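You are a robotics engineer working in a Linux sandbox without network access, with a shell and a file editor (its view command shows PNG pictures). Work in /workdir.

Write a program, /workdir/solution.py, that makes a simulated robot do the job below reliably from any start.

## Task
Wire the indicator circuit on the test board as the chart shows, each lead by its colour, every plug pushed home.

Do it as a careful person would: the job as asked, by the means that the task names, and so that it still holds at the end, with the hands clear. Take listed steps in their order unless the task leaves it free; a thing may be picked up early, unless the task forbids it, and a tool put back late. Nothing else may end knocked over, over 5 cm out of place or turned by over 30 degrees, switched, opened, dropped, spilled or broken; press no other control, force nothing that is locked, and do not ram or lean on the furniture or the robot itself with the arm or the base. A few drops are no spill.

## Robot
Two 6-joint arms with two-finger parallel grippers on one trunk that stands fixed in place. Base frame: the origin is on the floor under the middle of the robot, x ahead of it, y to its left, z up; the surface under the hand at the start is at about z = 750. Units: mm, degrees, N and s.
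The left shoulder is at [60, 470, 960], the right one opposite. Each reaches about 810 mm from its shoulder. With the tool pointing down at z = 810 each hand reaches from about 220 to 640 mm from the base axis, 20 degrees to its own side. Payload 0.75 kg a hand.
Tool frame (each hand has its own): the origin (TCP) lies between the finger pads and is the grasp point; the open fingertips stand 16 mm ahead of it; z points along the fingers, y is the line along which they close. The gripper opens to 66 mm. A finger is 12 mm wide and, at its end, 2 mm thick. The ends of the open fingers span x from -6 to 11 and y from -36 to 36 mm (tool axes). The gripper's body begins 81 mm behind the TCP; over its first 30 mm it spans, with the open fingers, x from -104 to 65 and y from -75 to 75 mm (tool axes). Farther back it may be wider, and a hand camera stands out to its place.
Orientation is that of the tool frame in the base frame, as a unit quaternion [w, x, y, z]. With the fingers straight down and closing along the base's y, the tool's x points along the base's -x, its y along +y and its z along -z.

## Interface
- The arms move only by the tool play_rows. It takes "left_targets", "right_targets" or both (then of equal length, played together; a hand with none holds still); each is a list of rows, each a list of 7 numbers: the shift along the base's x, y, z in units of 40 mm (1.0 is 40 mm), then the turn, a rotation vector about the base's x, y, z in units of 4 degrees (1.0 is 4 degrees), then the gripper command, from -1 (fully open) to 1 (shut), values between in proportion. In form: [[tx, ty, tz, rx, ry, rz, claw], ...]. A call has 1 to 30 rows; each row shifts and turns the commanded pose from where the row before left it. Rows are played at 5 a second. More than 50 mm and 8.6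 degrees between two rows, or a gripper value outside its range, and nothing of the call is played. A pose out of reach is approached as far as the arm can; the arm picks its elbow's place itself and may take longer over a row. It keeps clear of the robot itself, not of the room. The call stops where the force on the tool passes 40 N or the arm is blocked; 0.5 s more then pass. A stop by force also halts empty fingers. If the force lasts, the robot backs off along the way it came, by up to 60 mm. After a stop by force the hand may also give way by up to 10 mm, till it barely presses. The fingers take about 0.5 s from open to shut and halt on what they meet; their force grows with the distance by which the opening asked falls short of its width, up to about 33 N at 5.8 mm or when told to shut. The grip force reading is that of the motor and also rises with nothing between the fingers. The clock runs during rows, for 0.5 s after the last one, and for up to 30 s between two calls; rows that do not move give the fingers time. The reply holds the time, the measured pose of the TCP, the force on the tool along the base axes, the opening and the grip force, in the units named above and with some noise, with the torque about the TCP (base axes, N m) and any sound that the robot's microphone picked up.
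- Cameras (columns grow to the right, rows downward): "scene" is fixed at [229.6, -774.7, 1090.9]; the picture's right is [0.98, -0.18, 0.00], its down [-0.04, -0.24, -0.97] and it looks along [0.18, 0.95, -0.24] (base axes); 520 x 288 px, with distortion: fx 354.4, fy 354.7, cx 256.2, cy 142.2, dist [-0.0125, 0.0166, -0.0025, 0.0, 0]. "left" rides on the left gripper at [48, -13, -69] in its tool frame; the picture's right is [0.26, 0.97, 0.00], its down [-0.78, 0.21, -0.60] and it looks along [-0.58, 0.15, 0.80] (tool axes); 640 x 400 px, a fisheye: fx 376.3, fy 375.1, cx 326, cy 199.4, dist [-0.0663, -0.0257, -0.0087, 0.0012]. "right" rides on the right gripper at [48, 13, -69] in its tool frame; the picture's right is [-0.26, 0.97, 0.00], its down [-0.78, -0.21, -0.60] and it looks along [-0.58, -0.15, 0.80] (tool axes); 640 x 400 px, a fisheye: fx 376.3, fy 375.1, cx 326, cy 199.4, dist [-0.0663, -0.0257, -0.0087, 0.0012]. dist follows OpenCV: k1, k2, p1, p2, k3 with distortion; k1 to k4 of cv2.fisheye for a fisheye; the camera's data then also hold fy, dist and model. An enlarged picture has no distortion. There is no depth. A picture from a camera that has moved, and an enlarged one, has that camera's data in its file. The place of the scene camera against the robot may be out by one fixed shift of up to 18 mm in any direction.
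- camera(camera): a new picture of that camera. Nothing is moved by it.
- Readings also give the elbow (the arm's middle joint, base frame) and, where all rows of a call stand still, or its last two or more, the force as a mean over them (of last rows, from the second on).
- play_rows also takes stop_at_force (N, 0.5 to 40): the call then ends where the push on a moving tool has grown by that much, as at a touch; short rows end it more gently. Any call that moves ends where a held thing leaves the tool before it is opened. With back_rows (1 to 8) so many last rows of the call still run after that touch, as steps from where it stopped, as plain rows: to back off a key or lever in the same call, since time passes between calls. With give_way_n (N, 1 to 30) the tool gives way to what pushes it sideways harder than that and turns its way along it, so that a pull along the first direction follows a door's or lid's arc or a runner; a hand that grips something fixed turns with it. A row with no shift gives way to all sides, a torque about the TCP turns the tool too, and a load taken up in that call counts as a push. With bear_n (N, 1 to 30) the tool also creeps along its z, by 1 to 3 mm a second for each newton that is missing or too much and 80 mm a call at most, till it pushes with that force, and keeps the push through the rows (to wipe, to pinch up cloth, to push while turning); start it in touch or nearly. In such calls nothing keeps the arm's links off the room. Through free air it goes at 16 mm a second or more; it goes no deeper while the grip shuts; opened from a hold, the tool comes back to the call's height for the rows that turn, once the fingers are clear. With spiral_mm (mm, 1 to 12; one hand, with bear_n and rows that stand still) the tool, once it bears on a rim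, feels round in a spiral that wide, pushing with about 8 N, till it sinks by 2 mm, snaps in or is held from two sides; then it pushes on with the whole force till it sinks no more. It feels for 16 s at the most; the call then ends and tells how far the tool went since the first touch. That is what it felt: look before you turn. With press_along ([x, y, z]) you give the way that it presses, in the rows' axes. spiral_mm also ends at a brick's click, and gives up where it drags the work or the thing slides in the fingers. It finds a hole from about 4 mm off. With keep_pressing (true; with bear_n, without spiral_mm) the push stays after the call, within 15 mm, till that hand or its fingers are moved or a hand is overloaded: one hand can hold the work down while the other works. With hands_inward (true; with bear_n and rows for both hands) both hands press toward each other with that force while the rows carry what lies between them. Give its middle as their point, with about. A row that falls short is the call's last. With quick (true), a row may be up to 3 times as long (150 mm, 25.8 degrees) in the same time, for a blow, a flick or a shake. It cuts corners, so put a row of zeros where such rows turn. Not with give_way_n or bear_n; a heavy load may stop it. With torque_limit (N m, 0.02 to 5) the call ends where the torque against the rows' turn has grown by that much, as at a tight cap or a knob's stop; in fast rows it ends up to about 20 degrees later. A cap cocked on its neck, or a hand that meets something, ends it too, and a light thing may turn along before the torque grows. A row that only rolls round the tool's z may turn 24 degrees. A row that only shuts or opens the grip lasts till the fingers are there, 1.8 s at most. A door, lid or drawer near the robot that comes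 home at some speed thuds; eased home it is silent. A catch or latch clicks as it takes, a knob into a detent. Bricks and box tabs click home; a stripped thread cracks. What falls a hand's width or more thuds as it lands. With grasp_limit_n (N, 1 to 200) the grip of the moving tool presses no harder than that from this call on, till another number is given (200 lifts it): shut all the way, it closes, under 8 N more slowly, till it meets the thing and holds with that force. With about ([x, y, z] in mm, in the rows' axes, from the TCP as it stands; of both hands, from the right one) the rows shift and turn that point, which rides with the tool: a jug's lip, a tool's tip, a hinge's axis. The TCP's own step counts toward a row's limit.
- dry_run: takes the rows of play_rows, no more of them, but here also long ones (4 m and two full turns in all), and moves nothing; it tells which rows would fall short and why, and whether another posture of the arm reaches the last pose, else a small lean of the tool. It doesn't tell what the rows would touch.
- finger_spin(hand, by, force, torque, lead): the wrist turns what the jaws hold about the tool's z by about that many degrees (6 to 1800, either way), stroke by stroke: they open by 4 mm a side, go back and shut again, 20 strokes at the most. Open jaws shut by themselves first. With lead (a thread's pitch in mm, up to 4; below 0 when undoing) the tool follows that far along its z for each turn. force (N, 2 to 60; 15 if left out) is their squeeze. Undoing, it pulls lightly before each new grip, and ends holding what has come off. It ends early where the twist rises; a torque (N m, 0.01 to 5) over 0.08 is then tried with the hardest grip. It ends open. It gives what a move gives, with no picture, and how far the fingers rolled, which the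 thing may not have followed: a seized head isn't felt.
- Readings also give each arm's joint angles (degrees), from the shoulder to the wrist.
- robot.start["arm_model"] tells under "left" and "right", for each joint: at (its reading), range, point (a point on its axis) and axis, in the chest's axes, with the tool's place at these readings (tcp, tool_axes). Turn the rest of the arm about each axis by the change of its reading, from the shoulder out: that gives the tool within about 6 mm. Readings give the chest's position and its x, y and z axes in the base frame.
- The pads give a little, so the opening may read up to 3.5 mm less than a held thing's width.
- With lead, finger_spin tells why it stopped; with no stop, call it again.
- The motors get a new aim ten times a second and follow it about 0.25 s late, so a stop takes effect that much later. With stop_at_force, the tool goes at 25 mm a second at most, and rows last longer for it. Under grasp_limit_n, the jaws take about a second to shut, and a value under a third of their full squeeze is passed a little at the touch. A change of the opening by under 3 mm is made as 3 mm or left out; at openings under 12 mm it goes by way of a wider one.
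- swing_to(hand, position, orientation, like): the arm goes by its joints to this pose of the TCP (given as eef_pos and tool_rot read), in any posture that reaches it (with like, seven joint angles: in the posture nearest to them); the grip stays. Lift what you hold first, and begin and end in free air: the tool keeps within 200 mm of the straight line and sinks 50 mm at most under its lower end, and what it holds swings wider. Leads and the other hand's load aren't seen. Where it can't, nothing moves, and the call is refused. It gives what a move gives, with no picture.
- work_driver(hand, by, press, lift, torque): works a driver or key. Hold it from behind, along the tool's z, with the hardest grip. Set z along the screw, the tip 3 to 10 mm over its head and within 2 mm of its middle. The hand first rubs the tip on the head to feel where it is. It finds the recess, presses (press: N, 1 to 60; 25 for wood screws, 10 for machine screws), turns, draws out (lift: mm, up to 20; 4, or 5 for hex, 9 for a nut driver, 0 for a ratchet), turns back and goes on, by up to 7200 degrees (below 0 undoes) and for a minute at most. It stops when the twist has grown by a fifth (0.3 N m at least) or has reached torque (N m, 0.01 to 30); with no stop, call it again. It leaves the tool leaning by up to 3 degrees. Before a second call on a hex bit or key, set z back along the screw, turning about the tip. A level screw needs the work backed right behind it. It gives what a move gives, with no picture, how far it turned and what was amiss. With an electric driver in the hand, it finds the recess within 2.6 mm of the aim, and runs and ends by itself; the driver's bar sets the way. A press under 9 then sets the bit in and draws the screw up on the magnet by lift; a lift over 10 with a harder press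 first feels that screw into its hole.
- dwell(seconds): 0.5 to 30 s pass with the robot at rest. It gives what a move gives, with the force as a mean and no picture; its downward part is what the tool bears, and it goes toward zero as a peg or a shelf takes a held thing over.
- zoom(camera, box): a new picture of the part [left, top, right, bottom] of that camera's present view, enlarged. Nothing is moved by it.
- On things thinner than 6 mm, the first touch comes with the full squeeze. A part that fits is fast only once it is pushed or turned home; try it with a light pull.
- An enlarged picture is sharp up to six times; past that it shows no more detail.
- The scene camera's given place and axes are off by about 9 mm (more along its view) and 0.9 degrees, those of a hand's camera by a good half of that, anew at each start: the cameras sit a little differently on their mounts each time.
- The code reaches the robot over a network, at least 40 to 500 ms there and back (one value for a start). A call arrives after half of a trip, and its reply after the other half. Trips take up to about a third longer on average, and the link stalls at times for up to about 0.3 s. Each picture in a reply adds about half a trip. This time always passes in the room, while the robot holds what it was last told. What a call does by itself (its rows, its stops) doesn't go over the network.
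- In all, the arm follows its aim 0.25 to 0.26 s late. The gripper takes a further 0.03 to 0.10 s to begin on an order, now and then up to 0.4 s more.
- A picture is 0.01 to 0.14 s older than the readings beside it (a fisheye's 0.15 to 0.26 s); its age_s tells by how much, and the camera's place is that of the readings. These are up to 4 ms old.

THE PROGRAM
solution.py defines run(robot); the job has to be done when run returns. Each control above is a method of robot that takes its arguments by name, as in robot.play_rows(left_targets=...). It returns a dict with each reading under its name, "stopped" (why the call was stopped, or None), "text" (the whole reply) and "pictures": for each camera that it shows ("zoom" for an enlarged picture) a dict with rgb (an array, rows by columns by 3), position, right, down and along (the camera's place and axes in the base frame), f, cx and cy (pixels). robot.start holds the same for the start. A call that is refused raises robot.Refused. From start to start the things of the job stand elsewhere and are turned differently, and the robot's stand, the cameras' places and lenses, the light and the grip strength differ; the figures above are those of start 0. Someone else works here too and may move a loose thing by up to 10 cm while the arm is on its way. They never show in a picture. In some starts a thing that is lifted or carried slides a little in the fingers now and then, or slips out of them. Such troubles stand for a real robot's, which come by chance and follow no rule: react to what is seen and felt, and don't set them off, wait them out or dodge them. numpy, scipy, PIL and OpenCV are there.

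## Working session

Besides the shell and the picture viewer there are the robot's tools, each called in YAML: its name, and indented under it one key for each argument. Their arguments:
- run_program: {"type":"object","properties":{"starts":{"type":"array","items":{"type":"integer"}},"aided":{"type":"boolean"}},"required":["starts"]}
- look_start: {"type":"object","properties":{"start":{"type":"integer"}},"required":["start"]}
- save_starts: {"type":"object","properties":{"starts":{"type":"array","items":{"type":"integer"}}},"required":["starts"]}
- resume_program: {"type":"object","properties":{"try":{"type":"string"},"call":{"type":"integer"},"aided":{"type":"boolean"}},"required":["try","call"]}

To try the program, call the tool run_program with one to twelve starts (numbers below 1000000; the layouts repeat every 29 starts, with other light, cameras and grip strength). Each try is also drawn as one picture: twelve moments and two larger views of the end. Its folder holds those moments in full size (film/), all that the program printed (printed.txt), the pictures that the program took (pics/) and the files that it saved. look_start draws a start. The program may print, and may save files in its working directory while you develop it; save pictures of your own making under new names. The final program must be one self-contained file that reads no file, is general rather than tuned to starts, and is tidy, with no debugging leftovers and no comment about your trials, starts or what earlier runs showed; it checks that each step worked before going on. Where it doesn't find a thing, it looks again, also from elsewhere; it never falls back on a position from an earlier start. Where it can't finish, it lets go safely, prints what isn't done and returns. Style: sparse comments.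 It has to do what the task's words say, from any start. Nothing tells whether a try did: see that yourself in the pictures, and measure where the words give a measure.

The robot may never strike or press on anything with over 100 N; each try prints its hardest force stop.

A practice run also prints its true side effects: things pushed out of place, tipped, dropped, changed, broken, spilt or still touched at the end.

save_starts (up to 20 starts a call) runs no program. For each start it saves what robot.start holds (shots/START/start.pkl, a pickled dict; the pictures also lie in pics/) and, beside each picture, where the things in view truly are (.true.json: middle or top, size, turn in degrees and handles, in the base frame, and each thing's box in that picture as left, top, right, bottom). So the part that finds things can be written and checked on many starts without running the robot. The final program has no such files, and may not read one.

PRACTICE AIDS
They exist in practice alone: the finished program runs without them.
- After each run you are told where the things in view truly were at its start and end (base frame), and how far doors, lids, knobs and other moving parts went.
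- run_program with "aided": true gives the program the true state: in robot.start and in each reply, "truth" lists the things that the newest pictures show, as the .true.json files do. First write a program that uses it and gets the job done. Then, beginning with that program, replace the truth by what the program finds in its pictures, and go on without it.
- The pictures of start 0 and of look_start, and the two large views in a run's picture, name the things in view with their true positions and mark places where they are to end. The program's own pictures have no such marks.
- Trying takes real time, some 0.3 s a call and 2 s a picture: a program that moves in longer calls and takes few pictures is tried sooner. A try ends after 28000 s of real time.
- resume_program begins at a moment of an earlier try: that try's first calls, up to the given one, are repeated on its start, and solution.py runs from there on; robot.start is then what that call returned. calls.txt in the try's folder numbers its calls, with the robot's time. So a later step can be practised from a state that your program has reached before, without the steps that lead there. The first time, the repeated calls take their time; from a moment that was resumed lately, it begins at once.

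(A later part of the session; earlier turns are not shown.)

```bash
cd /workdir && cat $(ls -d runs/* | tail -1)/log.txt | cut -c1-150 | head -120
```

```text
== blue [446. -92. 754.] -80 2 left 38 8.2 26
seen [448.09 -93.81 756.43] [ 0.15 -0.98 -0.14] 0.95 (array([440., -95., 756.]), 90)
close [447.36 -92.72 757.02] [ 0.17 -0.99 -0.  ] 0.88
close [447.1  -93.13 756.36] [ 0.17 -0.99  0.01] 1.0
down [ 0.03 -1.34  2.93] [-7.8, 9.8, 6.7]
held 10.9 [-0.55  0.38 11.38] 52.7 0.79
16 c46 tip [-5.5 -1.2 24.5] mid [-4.3 -1. ] load [-1.   0.5 12.4] 53.7 0.74 280/347 ([517, 49, 843], 2)
18 c49 tip [ 2.5  2.5 20.1] mid [2.5 2.4] load [-1.   0.6 12.4] 53.9 0.67 227/293 ([524, 52, 838], 1)
20 c52 tip [2.2 1.9 9.2] mid [2.  1.6] load [-0.9  0.4 12.3] 53.9 0.77 266/356 ([524, 52, 827], 1)
22 c60 tip [-0.1 -0.1  1.4] mid [-0.7 -0. ] load [-0.7  0.3 11.6] 53.2 0.91 308/385 ([522, 50, 819], 1)
24 c69 tip [ 1.2 -0.2 -3.2] mid [-0.2 -0.2] load [-0.8  0.3 11.9] 52.3 0.9 308/386 ([522, 50, 815], 2)
F12 [0.6 0.6] 26 c72 tip [ 0.4 -0.1 -7.6] mid [-0.6  0.1] load [-0.8  0.3 11.8] 52.2 0.89 296/381 ([522, 50, 810], 2)
F15 [ 2.2 -0. ] 28 c75 tip [ 2.5 -0.2 -8.6] mid [-1.   0.3] load [-0.7  0.3 11.4] 47.2 0.69 294/379 ([522, 50, 809], 2)
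F18 [ 4.5 -1. ] 30 c78 tip [ 2.7 -0.2 -9.7] mid [-1.4  0.3] load [ 0.1  0.2 11.4] 45.7 0.78 289/375 ([522, 50, 808], 2)
F18 [ 7.5 -1.7] 32 c81 tip [  4.4  -0.2 -13.7] mid [-0.9  0.4] load [-0.2  0.2 11.8] 43.2 0.82 249/352 ([522, 50, 804], 2)
F18 [ 7.8 -2.3] 34 c84 tip [  5.1  -0.2 -13.7] mid [-0.3  0.2] load [-0.5  0.3 12. ] 43.4 0.84 241/352 ([523, 50, 804], 1)
== relay blue [386. 255. 755.] 136 left 20 [300. -60. 756.] -155 90
seen [385.12 256.17 755.95] [-0.73  0.68  0.07] 0.94 (array([377., 257., 756.]), 90)
close [384.87 256.74 756.94] [-0.72  0.69  0.  ] 0.8
close [384.92 256.31 756.48] [-0.72  0.69 -0.  ] 0.8
down [0.59 0.3  1.05] [-2.6, 2.3, 12.5]
held 11.0 [ 1.31  0.05 10.35] 71.4 0.81
== blue [298. -61. 754.] -133 7 right 30 2.6 119
seen [298.93 -58.73 757.31] [-0.67 -0.74  0.  ] 0.81 (array([290., -61., 756.]), 90)
close [298.61 -58.92 756.62] [-0.68 -0.74 -0.01] 0.88
close [298.62 -58.69 756.59] [-0.68 -0.74 -0.01] 0.88
down [-0.02  0.93  2.53] [-3.8, -8.2, 18.3]
held 11.0 [ 2.56 -0.16 12.56] 67.1 0.6
46 c147 tip [ 6.2  7.  37.8] mid [4.3 7. ] load [ 1.5 -0.2 12.2] 64.8 0.75 None ([527, -215, 856], 5)
48 c150 tip [-2.9 -0.8 15.1] mid [-2.2 -1.1] load [ 3.   0.  11.6] 66.8 0.6 156/194 ([523, -223, 834], 1)
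50 c153 tip [-1.2 -0.7  7.9] mid [-0.2 -0.5] load [ 3.4  0.1 11. ] 68.7 0.55 222/274 ([525, -222, 827], 3)
52 c160 tip [-0.9  0.5  0.4] mid [1.7 0.7] load [ 1.9  0.  11.3] 72.5 0.77 259/299 ([526, -222, 818], 3)
54 c166 tip [1.  0.2 1. ] mid [2.7 0.3] load [ 2.2  0.1 11. ] 71.1 0.76 252/295 ([527, -222, 819], 3)
56 c177 tip [ 3.3  1.7 -0.9] mid [5.4 1.8] load [ 2.2 -0.2 12.6] 69.6 0.82 216/287 ([528, -222, 818], 1)
58 c181 tip [ 4.   1.3 -1.2] mid [4.6 1.4] load [ 2.7 -0.1 12.2] 66.9 0.79 224/286 ([528, -222, 818], 1)
F8 [0. 0.] 60 c184 tip [ 3.5  0.1 -0.5] mid [ 2.5 -0.1] load [ 2.1 -0.1 12.5] 62.5 0.8 237/290 ([527, -222, 818], 3)
F8 [0. 0.] 62 c187 tip [ 3.  -0.2 -0.5] mid [ 2.1 -0.5] load [ 1.9 -0.2 12.6] 62.4 0.76 233/293 ([526, -222, 818], 4)
rim [ 2.37  0.06 -0.  ]
64 c191 tip [-6.6 -5.7  6. ] mid [-6.4 -5.7] load [ 1.  -0.3 12.9] 61.2 0.76 265/302 ([516, -228, 824], 1)
66 c194 tip [ 2.6  3.4 14.2] mid [3.3 3.3] load [ 0.4 -0.5 14.4] 62.4 0.82 217/248 ([524, -219, 832], 1)
68 c197 tip [ 4.4 -0.9  9.9] mid [ 4.1 -0.9] load [ 0.4 -0.4 14.5] 61.9 0.86 229/269 ([525, -223, 828], 3)
70 c206 tip [2.1 0.2 1.8] mid [1.3 0.1] load [ 0.4 -0.4 14.4] 61.3 0.88 260/316 ([523, -222, 819], 2)
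72 c212 tip [ 3.  -0.2 -0.6] mid [ 1.2 -0.3] load [ 0.3 -0.4 14.4] 59.7 0.82 249/307 ([523, -222, 817], 3)
F8 [0. 0.] 74 c215 tip [ 3.2  0.3 -3.3] mid [0.9 0.1] load [ 0.  -0.4 14.8] 57.9 0.81 239/303 ([522, -222, 814], 2)
F12 [ 4.5 -0. ] 76 c218 tip [ 4.1  0.6 -6.8] mid [1.4 0.1] load [ 0.  -0.4 14.8] 57.4 0.81 261/297 ([522, -222, 811], 2)
F15 [ 6.1 -0. ] 78 c221 tip [ 2.8  0.2 -8.4] mid [ 0.6 -0.2] load [ 0.1 -0.4 14.7] 58.5 0.76 249/296 ([522, -222, 809], 3)
F18 [9.  0.8] 80 c224 tip [ 3.3  0.2 -9.5] mid [ 0.9 -0.2] load [ 0.  -0.5 14.9] 58.2 0.74 241/293 ([522, -222, 808], 2)
F18 [9.  1.2] 82 c227 tip [  1.3   0.  -13.8] mid [0.4 0.1] load [ 0.1 -0.5 14.8] 61.0 0.88 210/291 ([523, -222, 804], 1)
F18 [9.  0.8] 84 c230 tip [  2.9   0.1 -14.2] mid [1.1 0.1] load [ 0.2 -0.5 15. ] 59.8 0.78 206/289 ([523, -222, 804], 0)
F18 [9.  0.6] 86 c233 tip [  2.5   0.  -14.6] mid [0.6 0.1] load [ 0.8 -0.4 14.8] 59.4 0.74 204/287 ([523, -222, 804], 0)
== red [ 359. -197.  746.] -91 4 right 38 0.4 236
seen [ 361.14 -196.01  750.28] [-0.03 -1.   -0.03] 0.98 (array([ 354., -197.,  756.]), 90)
close [ 360.06 -194.61  753.79] [-0.04 -1.    0.  ] 0.92
close [ 360.11 -194.78  753.97] [-0.04 -1.    0.01] 0.96
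down [0.25 0.23 4.63] [-5.5, -7.5, 9.4]
held 11.0 [-0.27 -0.54 14.25] 53.3 0.95
92 c257 tip [-3.2  5.5 31.2] mid [-3.2  5.7] load [-0.  -0.4 13.5] 54.2 0.88 244/288 ([518, -57, 849], 1)
94 c260 tip [-0.7  1.4 16.2] mid [-1.1  1.1] load [ 0.2 -0.3 13. ] 53.4 0.91 314/360 ([521, -61, 834], 1)
96 c263 tip [-1.3  0.4  7.1] mid [-1.5  0.4] load [ 0.3 -0.2 12.9] 53.2 0.76 341/382 ([521, -62, 825], 0)
98 c269 tip [0.5 0.1 1.2] mid [0.2 0.1] load [ 0.4 -0.3 12.9] 52.8 0.88 351/393 ([522, -62, 819], 1)
100 c275 tip [ 1.4  0.5 -1.7] mid [0.7 0.3] load [ 0.2 -0.3 13. ] 52.2 0.81 342/389 ([523, -62, 816], 1)
F8 [0. 0.] 102 c278 tip [ 1.1  0.3 -4.5] mid [ 0.3 -0.3] load [ 0.3 -0.1 12.8] 51.1 0.76 341/383 ([523, -62, 813], 1)
F12 [-0.8  0.9] 104 c281 tip [-0.3  0.3 -8.6] mid [-0.3 -0.5] load [ 0.3 -0.2 12.9] 52.7 0.8 331/384 ([522, -63, 809], 2)
F15 [0.3 2. ] 106 c284 tip [ 0.1  0.3 -9.4] mid [ 0.  -0.4] load [-0.  -0.3 13.3] 52.5 0.77 319/380 ([522, -63, 808], 3)
F18 [0.1 2.5] 108 c287 tip [ 0.5  0.3 -9.8] mid [ 0.1 -0.6] load [-0.1 -0.4 13.4] 52.1 0.82 321/377 ([522, -63, 808], 3)
F18 [-0.3  3.4] 110 c290 tip [  2.2   0.4 -13.8] mid [-0.1 -0.4] load [ 0.2 -0.3 13.4] 47.7 0.86 282/361 ([522, -63, 804], 3)
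F18 [0.1 3.6] 112 c293 tip [  2.5   0.5 -13.8] mid [-0.2 -0.3] load [ 0.2 -0.3 13.3] 47.1 0.86 281/360 ([522, -63, 804], 3)
== red [375. 160. 752.] 127 0 left 34 1.4 300
seen [374.21 159.77 754.77] [-0.6   0.8   0.07] 1.0 (array([365., 160., 756.]), 90)
close [374.92 160.23 755.14] [-0.6   0.8  -0.01] 1.0
close [375.18 160.07 755.56] [-0.59  0.8  -0.05] 1.0
down [-0.77  0.91  2.88] [-3.2, 4.0, 20.5]
held 11.0 [ 0.93  0.42 13.62] 57.2 0.96
119 c327 tip [ 0.3 -8.8 36. ] mid [-0.6 -9.1] load [ 1.2  0.4 13.3] 56.6 0.89 None ([522, 153, 855], 1)
121 c330 tip [ 1.  -1.4 17.8] mid [ 1.1 -1.4] load [ 1.1  0.5 13.6] 57.4 0.74 147/192 ([522, 160, 836], 0)
123 c333 tip [1.  4.  8.1] mid [1.1 3.9] load [ 1.1  0.4 13.4] 57.5 0.9 181/232 ([523, 166, 826], 0)
125 c341 tip [-0.9  0.1  0.3] mid [-1.1  0.3] load [ 2.4  0.2 13.1] 57.1 0.66 205/271 ([522, 163, 819], 1)
127 c345 tip [-0.2 -0.4  2.6] mid [-0.3 -0. ] load [ 1.5  0.2 12.3] 57.8 0.74 206/266 ([523, 162, 820], 1)
129 c352 tip [-0.3 -0.4 -1.9] mid [-0.5  0.2] load [ 1.3  0.2 12.9] 58.0 0.92 206/275 ([523, 162, 816], 1)
F8 [0. 0.] 131 c355 tip [-1.  -0.1 -4. ] mid [-0.8  0.4] load [ 1.3  0.2 13. ] 58.3 0.9 209/281 ([523, 162, 814], 1)
F12 [ 2.3 -1.1] 133 c358 tip [ 0.1 -0.2 -7.8] mid [-0.9  0.4] load [ 1.3  0.2 12.7] 55.7 0.93 192/275 ([523, 162, 810], 1)
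F15 [ 4.5 -1.9] 135 c361 tip [ 1.4 -0.5 -9.7] mid [-0.2  0.3] load [ 0.9  0.2 13.5] 54.5 0.92 187/268 ([523, 163, 808], 1)
F18 [ 3.7 -2.4] 137 c364 tip [ -0.3   0.3 -13.4] mid [-2.1  0.8] load [ 1.4  0.3 12.7] 53.6 0.9 161/258 ([523, 162, 804], 1)
F18 [ 9. -4.] 139 c367 tip [ -0.7   0.4 -13.3] mid [-2.5  0.7] load [ 1.3  0.3 12.7] 54.4 0.89 161/259 ([523, 162, 804], 1)
== green [ 312. -166.  749.] -94 3 left 38 0.4 370
seen [ 316.87 -165.76  755.71] [-0.08 -1.    0.01] 0.99 (array([ 308., -167.,  756.]), 90)
close [ 317.12 -165.22  756.41] [-0.08 -1.    0.01] 0.98
close [ 316.99 -166.04  757.05] [-0.08 -1.    0.01] 1.0
down [ 1.07 -1.21  2.96] [-0.2, 2.2, 7.0]
held 10.9 [-0.85  0.26 10.52] 51.6 0.79
145 c394 tip [-0.4  3.1 26.1] mid [1.  3.4] load [-1.5  0.4 12. ] 53.3 0.9 192/246 ([523, 5, 844], 2)
147 c397 tip [ 4.2  1.5 22.2] mid [3.6 1.7] load [-1.2  0.3 11.3] 52.6 0.91 186/238 ([526, 4, 840], 2)
149 c400 tip [0.1 0.8 7.2] mid [0.4 0.8] load [-1.4  0.3 11.9] 52.9 0.84 262/325 ([522, 3, 825], 0)
151 c411 tip [1.1 0.2 2.7] mid [0.7 0.1] load [-1.5  0.4 11.9] 51.5 0.89 277/338 ([522, 2, 821], 0)
153 c422 tip [0.1 0.9 1.2] mid [-0.3  0.7] load [-1.3  0.4 11.5] 51.3 0.91 281/344 ([522, 3, 819], 0)
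155 c429 tip [ 0.6 -0.3  1.3] mid [ 0.1 -0.5] load [-1.4  0.4 11.7] 51.5 0.9 280/343 ([522, 2, 819], 0)
157 c436 tip [ 2.6 -0.7 -1.6] mid [ 1.2 -0.7] load [-1.4  0.3 11.7] 49.8 0.87 273/340 ([523, 1, 816], 1)
F8 [0. 0.] 159 c439 tip [ 1.4  0.1 -5.4] mid [0.6 0.2] load [-0.4  0.3 11.8] 50.6 0.67 274/336 ([523, 2, 814], 1)
F12 [-1.9 -0.7] 161 c442 tip [ 2.2 -0.2 -8.7] mid [0.8 0.5] load [-1.5  0.3 11.8] 49.0 0.88 264/320 ([522, 3, 809], 2)
F15 [-3.8 -1.9] 163 c445 tip [ 2.4 -0.4 -9.5] mid [0.9 0.5] load [-1.5  0.3 11.9] 48.8 0.87 259/319 ([522, 3, 809], 3)
F18 [-5.5 -2.8] 165 c448 tip [  3.7  -0.3 -10.9] mid [0.9 0.4] load [-0.7  0.3 12.6] 45.8 0.64 259/317 ([522, 3, 808], 3)
F18 [-6.5 -3. ] 167 c451 tip [ 6.5 -0.7 -9.7] mid [1.  0.3] load [-1.5  0.3 12.3] 40.1 0.85 258/317 ([522, 3, 808], 3)
F18 [-7.6 -3.1] 169 c454 tip [ 7.2 -0.8 -9.5] mid [0.8 0.3] load [-1.5  0.3 12.3] 38.0 0.81 260/318 ([522, 3, 808], 4)
F18 [-7.6 -3. ] 171 c457 tip [ 8.  -0.7 -9.4] mid [1.  0.3] load [-1.8  0.4 12.5] 36.8 0.85 259/320 ([522, 3, 808], 4)
F18 [-9.  -2.5] 173 c460 tip [ 9.5 -0.6 -8.8] mid [0.5 0.5] load [-1.4  0.3 12.1] 32.2 0.83 256/320 ([522, 3, 808], 4)
F18 [-9.  -2.6] 175 c463 tip [12.1 -0.3 -8.3] mid [0.1 0.6] load [-0.7  0.5 12.3] 25.8 0.67 260/321 ([522, 3, 808], 4)
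F18 [-9.  -3.1] 177 c466 tip [10.6 -0.1 -8. ] mid [-0.4  0.6] load [-1.   0.4 11.4] 28.1 0.81 262/320 ([522, 3, 808], 4)
F18 [-1.2 -4.7] 179 c469 tip [10.6 -0.3 -8. ] mid [-0.5  0.5] load [-0.9  0.4 11.3] 28.1 0.82 258/318 ([522, 3, 808], 4)
F18 [ 4.6 -5.5] 181 c472 tip [11.  -0.4 -7.9] mid [-0.2  0.3] load [-1.1  0.4 11.4] 28.3 0.77 255/316 ([522, 2, 808], 3)
F18 [ 7.7 -5.4] 183 c475 tip [ 10.5  -0.2 -12.6] mid [0.2 0.3] load [-1.1  0.5 11.4] 30.1 0.74 213/284 ([522, 2, 804], 2)
F18 [ 4.6 -4.8] 185 c478 tip [ 10.8  -0.4 -12.5] mid [0.3 0.2] load [-1.2  0.4 11.4] 29.9 0.74 214/284 ([522, 2, 804], 2)
== green [347. 192. 754.] 142 1 left 38 0.2 484
seen [343.53 189.73 755.69] [-0.79  0.6   0.16] 1.0 (array([334., 190., 756.]), 90)
close [342.88 189.89 754.73] [-0.79  0.6   0.12] 0.26
close [343.45 191.44 754.39] [-0.79  0.61  0.1 ] 0.26
down [ 0.9  -0.26  2.95] [-2.2, 2.2, 10.5]
held 10.9 [ 2.2  -0.02 11.31] 54.3 0.16
!! the grip on a green plug failed
```

```bash
cd /workdir && ls -la . src dev | head -100 && wc -l src/*.py
```

```text
.:
total 108
drwxr-xr-x 10 agent agent  4096 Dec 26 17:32 .
drwxr-xr-x 22 root  root   4096 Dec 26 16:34 ..
drwxr-xr-x  2 agent agent  4096 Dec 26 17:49 dev
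drwxr-xr-x  2 agent agent  4096 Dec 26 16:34 pics
drwxr-xr-x 33 agent agent  4096 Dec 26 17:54 runs
drwxr-xr-x 31 agent agent  4096 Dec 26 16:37 shots
-rw-r--r--  1 agent agent 65361 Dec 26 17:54 solution.py
drwxr-xr-x  2 agent agent  4096 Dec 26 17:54 src
drwxr-xr-x  2 agent agent  4096 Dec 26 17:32 src_v0
drwxr-xr-x  3 agent agent  4096 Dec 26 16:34 start0
drwxr-xr-x  2 agent agent  4096 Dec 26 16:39 view

dev:
total 500
drwxr-xr-x  2 agent agent   4096 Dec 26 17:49 .
drwxr-xr-x 10 agent agent   4096 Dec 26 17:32 ..
-rw-r--r--  1 agent agent  83457 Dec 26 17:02 D.pkl
-rw-r--r--  1 agent agent 159440 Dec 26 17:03 D2.pkl
-rw-r--r--  1 agent agent  28344 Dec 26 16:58 L.pkl
-rw-r--r--  1 agent agent   5046 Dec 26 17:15 R.pkl
-rw-r--r--  1 agent agent   2544 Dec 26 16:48 T0.pkl
-rw-r--r--  1 agent agent    443 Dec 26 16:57 build.py
-rw-r--r--  1 agent agent   1116 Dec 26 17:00 cal1.py
-rw-r--r--  1 agent agent   1332 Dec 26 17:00 cal2.py
-rw-r--r--  1 agent agent    991 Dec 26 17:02 cal3.py
-rw-r--r--  1 agent agent    805 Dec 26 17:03 cal4.py
-rw-r--r--  1 agent agent   2156 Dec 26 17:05 cal5.py
-rw-r--r--  1 agent agent   1365 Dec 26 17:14 cal6.py
-rw-r--r--  1 agent agent   1085 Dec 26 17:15 cal7.py
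-rw-r--r--  1 agent agent   1195 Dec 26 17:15 cal8.py
-rw-r--r--  1 agent agent   1903 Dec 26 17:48 cal9.py
-rw-r--r--  1 agent agent   2167 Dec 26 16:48 calib_board.py
-rw-r--r--  1 agent agent   1544 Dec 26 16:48 calib_finger.py
-rw-r--r--  1 agent agent   2182 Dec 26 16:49 calib_finger2.py
-rw-r--r--  1 agent agent    310 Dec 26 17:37 ctx.py
-rw-r--r--  1 agent agent   6720 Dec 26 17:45 ctx_.py
-rw-r--r--  1 agent agent   3201 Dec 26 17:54 dbg.py
-rw-r--r--  1 agent agent    959 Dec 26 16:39 e1.py
-rw-r--r--  1 agent agent    479 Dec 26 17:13 e10.py
-rw-r--r--  1 agent agent    485 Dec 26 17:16 e11.py
-rw-r--r--  1 agent agent    618 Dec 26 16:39 e2.py
-rw-r--r--  1 agent agent   1106 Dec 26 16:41 e3.py
-rw-r--r--  1 agent agent    772 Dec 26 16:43 e4.py
-rw-r--r--  1 agent agent    778 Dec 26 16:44 e5.py
-rw-r--r--  1 agent agent   1113 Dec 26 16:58 e6.py
-rw-r--r--  1 agent agent   2069 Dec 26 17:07 e7.py
-rw-r--r--  1 agent agent   1461 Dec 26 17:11 e7lib.py
-rw-r--r--  1 agent agent    864 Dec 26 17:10 e8.py
-rw-r--r--  1 agent agent    795 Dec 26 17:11 e9.py
-rw-r--r--  1 agent agent   1808 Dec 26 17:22 env.py
-rw-r--r--  1 agent agent    426 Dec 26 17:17 hyst.py
-rw-r--r--  1 agent agent   1274 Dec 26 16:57 layouts.py
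-rw-r--r--  1 agent agent    587 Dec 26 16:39 m.py
-rw-r--r--  1 agent agent    837 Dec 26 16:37 mont.py
-rw-r--r--  1 agent agent    666 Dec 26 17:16 plot.py
-rw-r--r--  1 agent agent   2422 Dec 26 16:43 quad.py
-rw-r--r--  1 agent agent    899 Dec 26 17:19 reach.py
-rw-r--r--  1 agent agent   1017 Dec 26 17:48 sil.py
-rw-r--r--  1 agent agent    804 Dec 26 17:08 stiff.py
-rw-r--r--  1 agent agent    576 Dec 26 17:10 stiff2.py
-rw-r--r--  1 agent agent   1221 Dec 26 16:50 t_board0.py
-rw-r--r--  1 agent agent    705 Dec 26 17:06 t_held0.py
-rw-r--r--  1 agent agent   1169 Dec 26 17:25 t_held1.py
-rw-r--r--  1 agent agent   1721 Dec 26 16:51 t_plug0.py
-rw-r--r--  1 agent agent   1385 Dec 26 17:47 util.py
-rw-r--r--  1 agent agent    557 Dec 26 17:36 v.py
-rw-r--r--  1 agent agent    414 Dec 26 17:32 x1.py
-rw-r--r--  1 agent agent   1741 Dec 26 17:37 x2.py
-rw-r--r--  1 agent agent   2088 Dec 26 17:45 x3.py
-rw-r--r--  1 agent agent    494 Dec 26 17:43 x4.py
-rw-r--r--  1 agent agent    568 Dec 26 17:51 x5.py
-rw-r--r--  1 agent agent   2383 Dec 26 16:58 xarm.py
-rw-r--r--  1 agent agent   3501 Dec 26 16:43 xlib.py

src:
total 92
drwxr-xr-x  2 agent agent  4096 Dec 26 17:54 .
drwxr-xr-x 10 agent agent  4096 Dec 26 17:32 ..
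-rw-r--r--  1 agent agent  4669 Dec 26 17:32 a_geom.py
-rw-r--r--  1 agent agent  4868 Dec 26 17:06 b_fit.py
-rw-r--r--  1 agent agent  7968 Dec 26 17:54 c_board.py
-rw-r--r--  1 agent agent  8427 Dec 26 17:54 d_plug.py
-rw-r--r--  1 agent agent  2210 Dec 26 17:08 e_kin.py
-rw-r--r--  1 agent agent 12585 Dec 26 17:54 f_rig.py
-rw-r--r--  1 agent agent  7600 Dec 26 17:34 g_sight.py
-rw-r--r--  1 agent agent  8405 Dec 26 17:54 h_hand.py
-rw-r--r--  1 agent agent  5586 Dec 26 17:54 i_job.py
  140 src/a_geom.py
   99 src/b_fit.py
  153 src/c_board.py
  181 src/d_plug.py
   45 src/e_kin.py
  278 src/f_rig.py
  166 src/g_sight.py
  211 src/h_hand.py
  122 src/i_job.py
 1395 total
```

```bash
cd /workdir && cat src/a_geom.py src/b_fit.py src/c_board.py
```

```text
import numpy as np
import cv2
from scipy.spatial.transform import Rotation

UP = np.array([0.0, 0.0, 1.0])
TABLE = 750.0


# ---------------------------------------------------------------- geometry

def unit(v):
    v = np.asarray(v, float)
    return v / np.maximum(np.linalg.norm(v, axis=-1, keepdims=True), 1e-12)


def turn(vector):
    return Rotation.from_rotvec(vector, degrees=True).as_matrix()


def turn_of(R):
    return Rotation.from_matrix(R).as_rotvec(degrees=True)


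def rot_z(angle):
    c, s = np.cos(np.radians(angle)), np.sin(np.radians(angle))
    return np.array([[c, -s, 0], [s, c, 0], [0, 0, 1.0]])


def rot_y(angle):
    c, s = np.cos(np.radians(angle)), np.sin(np.radians(angle))
    return np.array([[c, 0, s], [0, 1.0, 0], [-s, 0, c]])


def frame(R=None, p=None):
    T = np.eye(4)
    if R is not None:
        T[:3, :3] = R
    if p is not None:
        T[:3, 3] = p
    return T


def inverse(T):
    return frame(T[:3, :3].T, -T[:3, :3].T @ T[:3, 3])


def apply(T, points):
    return np.asarray(points, float) @ T[:3, :3].T + T[:3, 3]


def shifted(T, by):
    return frame(T[:3, :3], T[:3, 3] + by)


def heading(v):
    return float(np.degrees(np.arctan2(v[1], v[0])))


def angle_between(a, b):
    return float(np.degrees(np.arccos(np.clip(unit(a) @ unit(b), -1, 1))))


def wrap(angle):
    return (angle + 180.0) % 360.0 - 180.0


def aligning(a, b):
    """The least rotation that takes direction a to direction b."""
    return turn(unit(np.cross(a, b)) * angle_between(a, b))


def attitude(azimuth, lean, roll=0.0):
    """Tool orientation leaning from straight down toward an azimuth; roll 0 has the camera underneath."""
    return rot_z(azimuth) @ rot_y(180.0 - lean) @ rot_z(roll)


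# ---------------------------------------------------------------- pictures

class View:
    """A picture with its lens, the camera's frame and a mask of what the fingers hide."""

    def __init__(self, picture):
        self.rgb = np.asarray(picture["rgb"])
        u, _, vt = np.linalg.svd(np.array([picture["right"], picture["down"], picture["along"]], float).T)
        self.pose = frame(u @ vt, picture["position"])
        self.focal = np.array([picture["f"], picture.get("fy", picture["f"])], float)
        self.centre = np.array([picture["cx"], picture["cy"]], float)
        self.model = picture.get("model")
        self.dist = np.array(picture.get("dist", np.zeros(5)), float)
        self.size = np.array(self.rgb.shape[1::-1])
        self.scale = self.focal[0] / 376
        self.hidden = np.zeros(self.rgb.shape[:2], np.float32)

    def project(self, points):
        x, y, z = np.moveaxis(np.asarray(points, float), -1, 0)
        k = self.dist
        if self.model == "fisheye":
            r = np.maximum(np.hypot(x, y), 1e-9)
            t = np.arctan2(r, z)
            s = np.minimum(t, 1.15) ** 2
            gain = t * (1 + s * (k[0] + s * (k[1] + s * (k[2] + s * k[3])))) / r
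            u, v = x * gain, y * gain
        else:
            u, v = x / np.maximum(z, 1e-3), y / np.maximum(z, 1e-3)
            if self.model is not None:
                s = np.minimum(u * u + v * v, 2.0)
                gain = 1 + s * (k[0] + s * (k[1] + s * k[4]))
                u, v = (u * gain + 2 * k[2] * u * v + k[3] * (s + 2 * u * u),
                        v * gain + k[2] * (s + 2 * v * v) + 2 * k[3] * u * v)
        return np.stack([u, v], -1) * self.focal + self.centre

    def rays(self, pixels):
        d = (np.asarray(pixels, float) - self.centre) / self.focal
        if self.model != "fisheye":
            return unit(np.concatenate([d, np.ones_like(d[..., :1])], -1))
        bent = np.maximum(np.linalg.norm(d, axis=-1, keepdims=True), 1e-9)
        t, k = bent, self.dist
        for _ in range(12):
            s = np.minimum(t, 1.15) ** 2
            t = bent / (1 + s * (k[0] + s * (k[1] + s * (k[2] + s * k[3]))))
        return np.concatenate([d / bent * np.sin(t), np.cos(t)], -1)

    def inside(self, pixels, margin=2.0):
        return np.all((pixels >= margin) & (pixels <= self.size - 1 - margin), -1)

    def pixels(self, points):
        return self.project(apply(inverse(self.pose), points))

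    def shows(self, pixels, margin=2.0):
        return self.inside(pixels, margin) & (sample(self.hidden, pixels) < 0.5)


def sample(image, pixels):
    grid = np.ascontiguousarray(pixels, np.float32).reshape(-1, pixels.shape[-2], 2)
    values = cv2.remap(image, grid, None, cv2.INTER_LINEAR, borderMode=cv2.BORDER_REPLICATE)
    return values.reshape(pixels.shape[:-1] + image.shape[2:])


def blur(image, sigma):
    return cv2.GaussianBlur(np.asarray(image, np.float32), (0, 0), sigma)
from a_geom import *


# ---------------------------------------------------------------- outline fitting

def outline_in(view, points, tangents, outward):
    """Pixels and outward picture normals of an outline given in the camera's frame."""
    px, ahead, out = view.project(np.stack([points, points + 0.05 * tangents, points + 0.05 * outward]))
    normal = unit((ahead - px)[:, ::-1] * [1, -1])
    normal *= np.where(np.sum(normal * (out - px), 1) < 0, -1.0, 1.0)[:, None]
    return px, normal


def find_edges(image, px, normal, reach, signed):
    """Offset along each normal of the likeliest edge (brighter inside where signed), and its strength."""
    step = 0.5 if reach < 10 else 1.0
    span = 2 if reach < 20 else 3
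    count = int(np.ceil(reach / step)) + 1
    s = np.arange(-count - span, count + span + 1) * step
    grid = px[:, None] + s[None, :, None] * normal[:, None]
    side = normal[:, None, ::-1] * [1, -1]
    profile = (sample(image, grid - side) + sample(image, grid) + sample(image, grid + side)) / 3
    drop = profile[:, :-2 * span] - profile[:, 2 * span:]
    if drop.ndim == 3:
        drop = np.linalg.norm(drop, axis=2)
    elif not signed:
        drop = np.abs(drop)
    s = s[span:-span]
    left, mid, right = drop[:, :-2], drop[:, 1:-1], drop[:, 2:]
    merit = np.where((mid >= left) & (mid > right), mid * np.exp(-0.7 * (s[1:-1] / reach) ** 2), 0.0)
    best = merit.argmax(1)
    rows = np.arange(len(px))
    a, b, c = left[rows, best], mid[rows, best], right[rows, best]
    offset = s[1:-1][best] + step * np.clip(0.5 * (a - c) / np.minimum(a - 2 * b + c, -1e-6), -0.5, 0.5)
    return offset, np.where(merit[rows, best] > 0, b, 0.0)


class Trace:
    """One outline to be matched in one picture; shape(x) gives points, tangents, outward directions, weights."""

    def __init__(self, view, image, shape, contrast, signed=True, scale=1.0, hidden=None):
        self.view, self.image, self.shape = view, image, shape
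        self.contrast, self.signed, self.scale, self.hidden = contrast, signed, scale, hidden

    def measure(self, x, reach):
        points, tangents, outward, weight = self.shape(x)
        self.px, self.normal = outline_in(self.view, points, tangents, outward)
        self.seen = weight * (self.view.inside(self.px, 3) & (points[:, 2] > 5))
        if self.hidden is not None:
            self.seen = self.seen * (sample(self.hidden, self.px[None])[0] < 0.5)
        self.offset, strength = find_edges(self.image, self.px, self.normal, max(reach * self.scale, 1.5), self.signed)
        self.weight = self.seen * np.clip(1.5 * strength / self.contrast - 0.5, 0, 1)

    def moved(self, x):
        return np.sum((self.view.project(self.shape(x)[0]) - self.px) * self.normal, 1)

    def step(self, x, gap):
        """Mean drop of the image across the outline."""
        points, tangents, outward, weight = self.shape(x)
        px, normal = outline_in(self.view, points, tangents, outward)
        inner, outer = sample(self.image, np.stack([px - gap * self.scale * normal, px + gap * self.scale * normal]))
        return float(np.mean(weight * self.view.inside(px) * np.clip((inner - outer) / self.contrast, -3, 3)))

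    def matched(self, tolerance=1.2):
        return self.weight * (np.abs(self.offset) < tolerance * max(self.scale, 1.0))

    def share(self, tolerance=1.2):
        return float(self.matched(tolerance).sum() / max(self.seen.sum(), 1e-6))


def fit(traces, x, spread, reaches, prior=None):
    """Robust least squares of outlines on picture edges; x is held to the prior within spread."""
    x = np.array(x, float)
    prior = x.copy() if prior is None else np.asarray(prior, float)
    stiffness = np.diag(1.0 / np.square(spread))
    information = stiffness
    for reach in reaches:
        for trace in traces:
            trace.measure(x, reach)
        J = np.concatenate([np.stack([t.moved(x + 0.02 * e) for e in np.eye(len(x))], 1) / (0.02 * t.scale)
                            for t in traces])
        offset = np.concatenate([t.offset / t.scale for t in traces])
        weight = np.concatenate([t.weight for t in traces])
        change = np.zeros(len(x))
        for tolerance in np.maximum(reach * np.array([0.6, 0.4, 0.25, 0.18, 0.18]), 0.3):
            w = weight / (1 + ((offset - J @ change) / tolerance) ** 2) ** 2 / (1.5 * tolerance) ** 2
            information = J.T @ (J * w[:, None]) + stiffness
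            change = np.linalg.solve(information, J.T @ (w * offset) + stiffness @ (prior - x))
        x += change
    for trace in traces:
        trace.measure(x, 2.0)
    return x, information


def nudged(T, x, about=(0.0, 0.0, 0.0)):
    """Frame T shifted by x[:3] and turned by x[3:6] about one of its own points."""
    pivot = apply(T, about)
    R = turn(x[3:6])
    return frame(R @ T[:3, :3], R @ (T[:3, 3] - pivot) + pivot + x[:3])
from b_fit import *

# ---------------------------------------------------------------- the fingers in the hand camera

# Outline of the +y finger near its end in the tool frame, y counted from its pad.
FINGER_EDGE = np.array([[14.4, 15.9, -14], [8.6, 1.8, 16], [8.6, -0.2, 16], [-1.4, -0.2, 16], [-12.1, 3.0, -14]])
FINGER_ROOT = np.array([[26, 1, -37], [24, 22, -38], [25, 1, -56], [22, 27, -56], [-24, 6, -44], [-24, 25, -50]])


def finger_outline(width):
    points, tangents, outward = [], [], []
    for side in (1, -1):
        corners = (FINGER_EDGE + [0, width / 2, 0]) * [1, side, 1]
        for i, count, out in ((0, 16, (1, side, 0)), (2, 6, (0, -side, 0)), (3, 16, (0, -side, 0))):
            edge = corners[i + 1] - corners[i]
            points.append(corners[i] + (np.arange(count)[:, None] + 0.5) / count * edge)
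            tangents.append(np.tile(unit(edge), (count, 1)))
            outward.append(np.tile(out, (count, 1)))
    return [np.concatenate(part).astype(float) for part in (points, tangents, outward)]


def finger_mask(view, mount, width, margin=4):
    """Where the fingers hide the scene; mount is the camera's frame in the tool frame."""
    mask = np.zeros(view.rgb.shape[:2], np.uint8)
    corners = np.concatenate([FINGER_EDGE, FINGER_ROOT]) + [0, width / 2, 0]
    share = np.linspace(0, 1, 5)[:, None, None, None]
    body = (share * corners[:, None] + (1 - share) * corners[None]).reshape(-1, 3)
    for side in (1, -1):
        px = view.project(apply(inverse(mount), body * [1, side, 1]))
        cv2.fillConvexPoly(mask, cv2.convexHull(np.clip(px, -8000, 8000).astype(np.int32)), 1)
    size = 2 * int(margin * view.scale) + 1
    return cv2.dilate(mask, np.ones((size, size), np.uint8)).astype(np.float32)


def fit_mount(views, mount):
    """The camera's true frame in the tool frame, from the fingers' outlines in (view, opening) pairs."""
    traces = []
    for view, width in views:
        points, tangents, outward = finger_outline(width)

        def shape(x, points=points, tangents=tangents, outward=outward):
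            T = inverse(shifted(mount, mount[:3, :3] @ x))
            return apply(T, points), tangents @ T[:3, :3].T, outward @ T[:3, :3].T, np.ones(len(points))

        dark = -np.log(blur(view.rgb.max(2), 0.8) + 25)
        traces.append(Trace(view, dark, shape, 0.25, scale=view.scale))
    grid = np.stack(np.meshgrid(np.arange(-11, 11.1), np.arange(-11, 11.1), np.arange(-18, 18.1, 2)), -1).reshape(-1, 3)
    merit = np.zeros(len(grid))
    for trace in traces:
        points, tangents, outward, _ = (part[::2] for part in trace.shape(np.zeros(3)))
        normal = outline_in(trace.view, points, tangents, outward)[1] * 4 * trace.scale
        px = trace.view.project(points - grid[:, None])
        merit += np.clip(sample(trace.image, px - normal) - sample(trace.image, px + normal), -0.5, 0.5).mean(1)
    x, _ = fit(traces, grid[merit.argmax()], [8, 8, 12], [5, 3, 2, 1.5])
    return shifted(mount, mount[:3, :3] @ x), min(trace.share() for trace in traces)


# ---------------------------------------------------------------- the test board

# Board frame: origin amid the row of sockets on the white tops, x toward the chart, y to the left.
TOP_WIDTH, TOP_DEPTH, TOP_PLATE, PITCH, PAIR, RING = 94.6, 56.6, 1.2, 112.0, 48.0, 6.6
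SOCKET_HEIGHT = 793.0
MODULES = np.array([1.5, 0.5, -0.5, -1.5]) * PITCH
SOCKETS = np.array([[0.0, y + side * PAIR / 2, 0.0] for y in MODULES for side in (1, -1)])


def board_outline():
    points, outward, ring = [], [], []
    for y in MODULES:
        for normal, half, other, count in (((1, 0, 0), TOP_DEPTH, TOP_WIDTH, 22), ((0, 1, 0), TOP_WIDTH, TOP_DEPTH, 14)):
            for n in (np.array(normal, float), -np.array(normal, float)):
                along = np.linspace(-1, 1, count)[:, None] * (other / 2 - 3) * np.cross(UP, n)
                points.append([0, y, 0] + n * half / 2 + along)
                outward.append(np.tile(n, (count, 1)))
                ring += [-1] * count
    angles = np.linspace(0, 2 * np.pi, 24, endpoint=False)
    radial = np.stack([np.cos(angles), np.sin(angles), 0 * angles], 1)
    for index, socket in enumerate(SOCKETS):
        points.append(socket + RING * radial + 0.25 * UP)
        outward.append(-radial)
        ring += [index] * len(angles)
    return np.concatenate(points), np.concatenate(outward), np.array(ring)


BOARD_POINTS, BOARD_OUTWARD, BOARD_RING = board_outline()


def board_shape(T, taken=()):
    """The white tops' rims and the free sockets' rings, for the board at T in the camera's frame."""
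    facing = np.sum((inverse(T)[:3, 3] - BOARD_POINTS) * BOARD_OUTWARD, 1) > 0
    points = BOARD_POINTS - np.outer(facing & (BOARD_RING < 0), TOP_PLATE * UP)
    R = T[:3, :3]
    return apply(T, points), np.cross(UP, BOARD_OUTWARD) @ R.T, BOARD_OUTWARD @ R.T, 1.0 - np.isin(BOARD_RING, taken)


def board_pattern(yaw, cell):
    x, y = np.meshgrid(np.arange(-110, 110.1, cell), np.arange(-230, 230.1, cell), indexing="ij")
    u, v = (np.stack([x, y, 0 * x], -1) @ rot_z(yaw))[..., :2].transpose(2, 0, 1)
    v = np.abs(v[..., None] - MODULES).min(-1)
    depth = np.minimum(TOP_DEPTH / 2 - np.abs(u), TOP_WIDTH / 2 - v)
    ring = np.hypot(u, v - PAIR / 2)
    lettered = ((u < -10) & (v < 25) & (depth > 2)) | ((u > 10) & (np.abs(v - PAIR / 2) < 11))
    white = (depth > 0) & ~lettered & (ring > RING)
    dark = ((depth < 0) & (depth > -9)) * 1.0 + (ring < RING) * 3.0
    return (white / white.sum() - dark / dark.sum()).astype(np.float32)


def board_candidates(view, guess, reach, yaws, heights, count):
    """Coarse matches of the board's pattern round a guess of its frame, best first."""
    cell = 2.0
    x, y = np.meshgrid(np.arange(-110 - reach[0], 110.1 + reach[0], cell),
                       np.arange(-230 - reach[1], 230.1 + reach[1], cell), indexing="ij")
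    white = blur(view.rgb.min(2), 1.2 * view.scale)
    patterns = [board_pattern(yaw, cell) for yaw in yaws]
    found = []
    for z in heights:
        px = view.pixels(apply(guess, np.stack([x, y, z + 0 * x], -1)))
        seen = view.shows(px)
        if seen.sum() < 200:
            continue
        plan = sample(white, px)
        level = np.percentile(plan[seen], 90)
        plan = (np.clip((plan / (level + 1) - 0.6) / 0.25, -1, 1) * seen).astype(np.float32)
        for yaw, pattern in zip(yaws, patterns):
            merit = cv2.matchTemplate(plan, pattern, cv2.TM_CCORR)
            for i, j in np.argwhere(merit == cv2.dilate(merit, np.ones((15, 15)))):
                found.append((merit[i, j], i * cell - reach[0], j * cell - reach[1], z, yaw))
    chosen = []
    for _, *place, yaw in sorted(found, reverse=True):
        if all(np.hypot(place[0] - other[0], place[1] - other[1]) > 12 for other, _ in chosen):
            chosen.append((place, yaw))
        if len(chosen) == count:
            break
    return [guess @ frame(rot_z(yaw), place) for place, yaw in chosen]


class Sighting:
    """The board's frame in the camera's, fitted to views from one place; taken sockets show no ring."""

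    def __init__(self, views, guess, spread, reaches, taken=()):
        T = inverse(views[0].pose) @ guess
        self.pivot = SOCKETS[unit(apply(T, SOCKETS))[:, 2].argmax()]
        self.traces = []
        for view in views:
            white = blur(view.rgb.min(2), 0.7)
            self.traces.append(Trace(view, white, lambda x: board_shape(nudged(T, x, self.pivot), taken),
                                     0.15 * np.percentile(white, 95), scale=view.scale, hidden=view.hidden))
        x, self.information = fit(self.traces, np.zeros(6), np.repeat(spread, 3), reaches)
        self.frame = nudged(T, x, self.pivot)
        self.matched = sum(trace.matched().sum() for trace in self.traces)
        self.expected = sum(trace.seen.sum() for trace in self.traces)
        self.merit = self.matched - 0.45 * self.expected
        self.sound = self.matched > 45 and self.merit > 0
```

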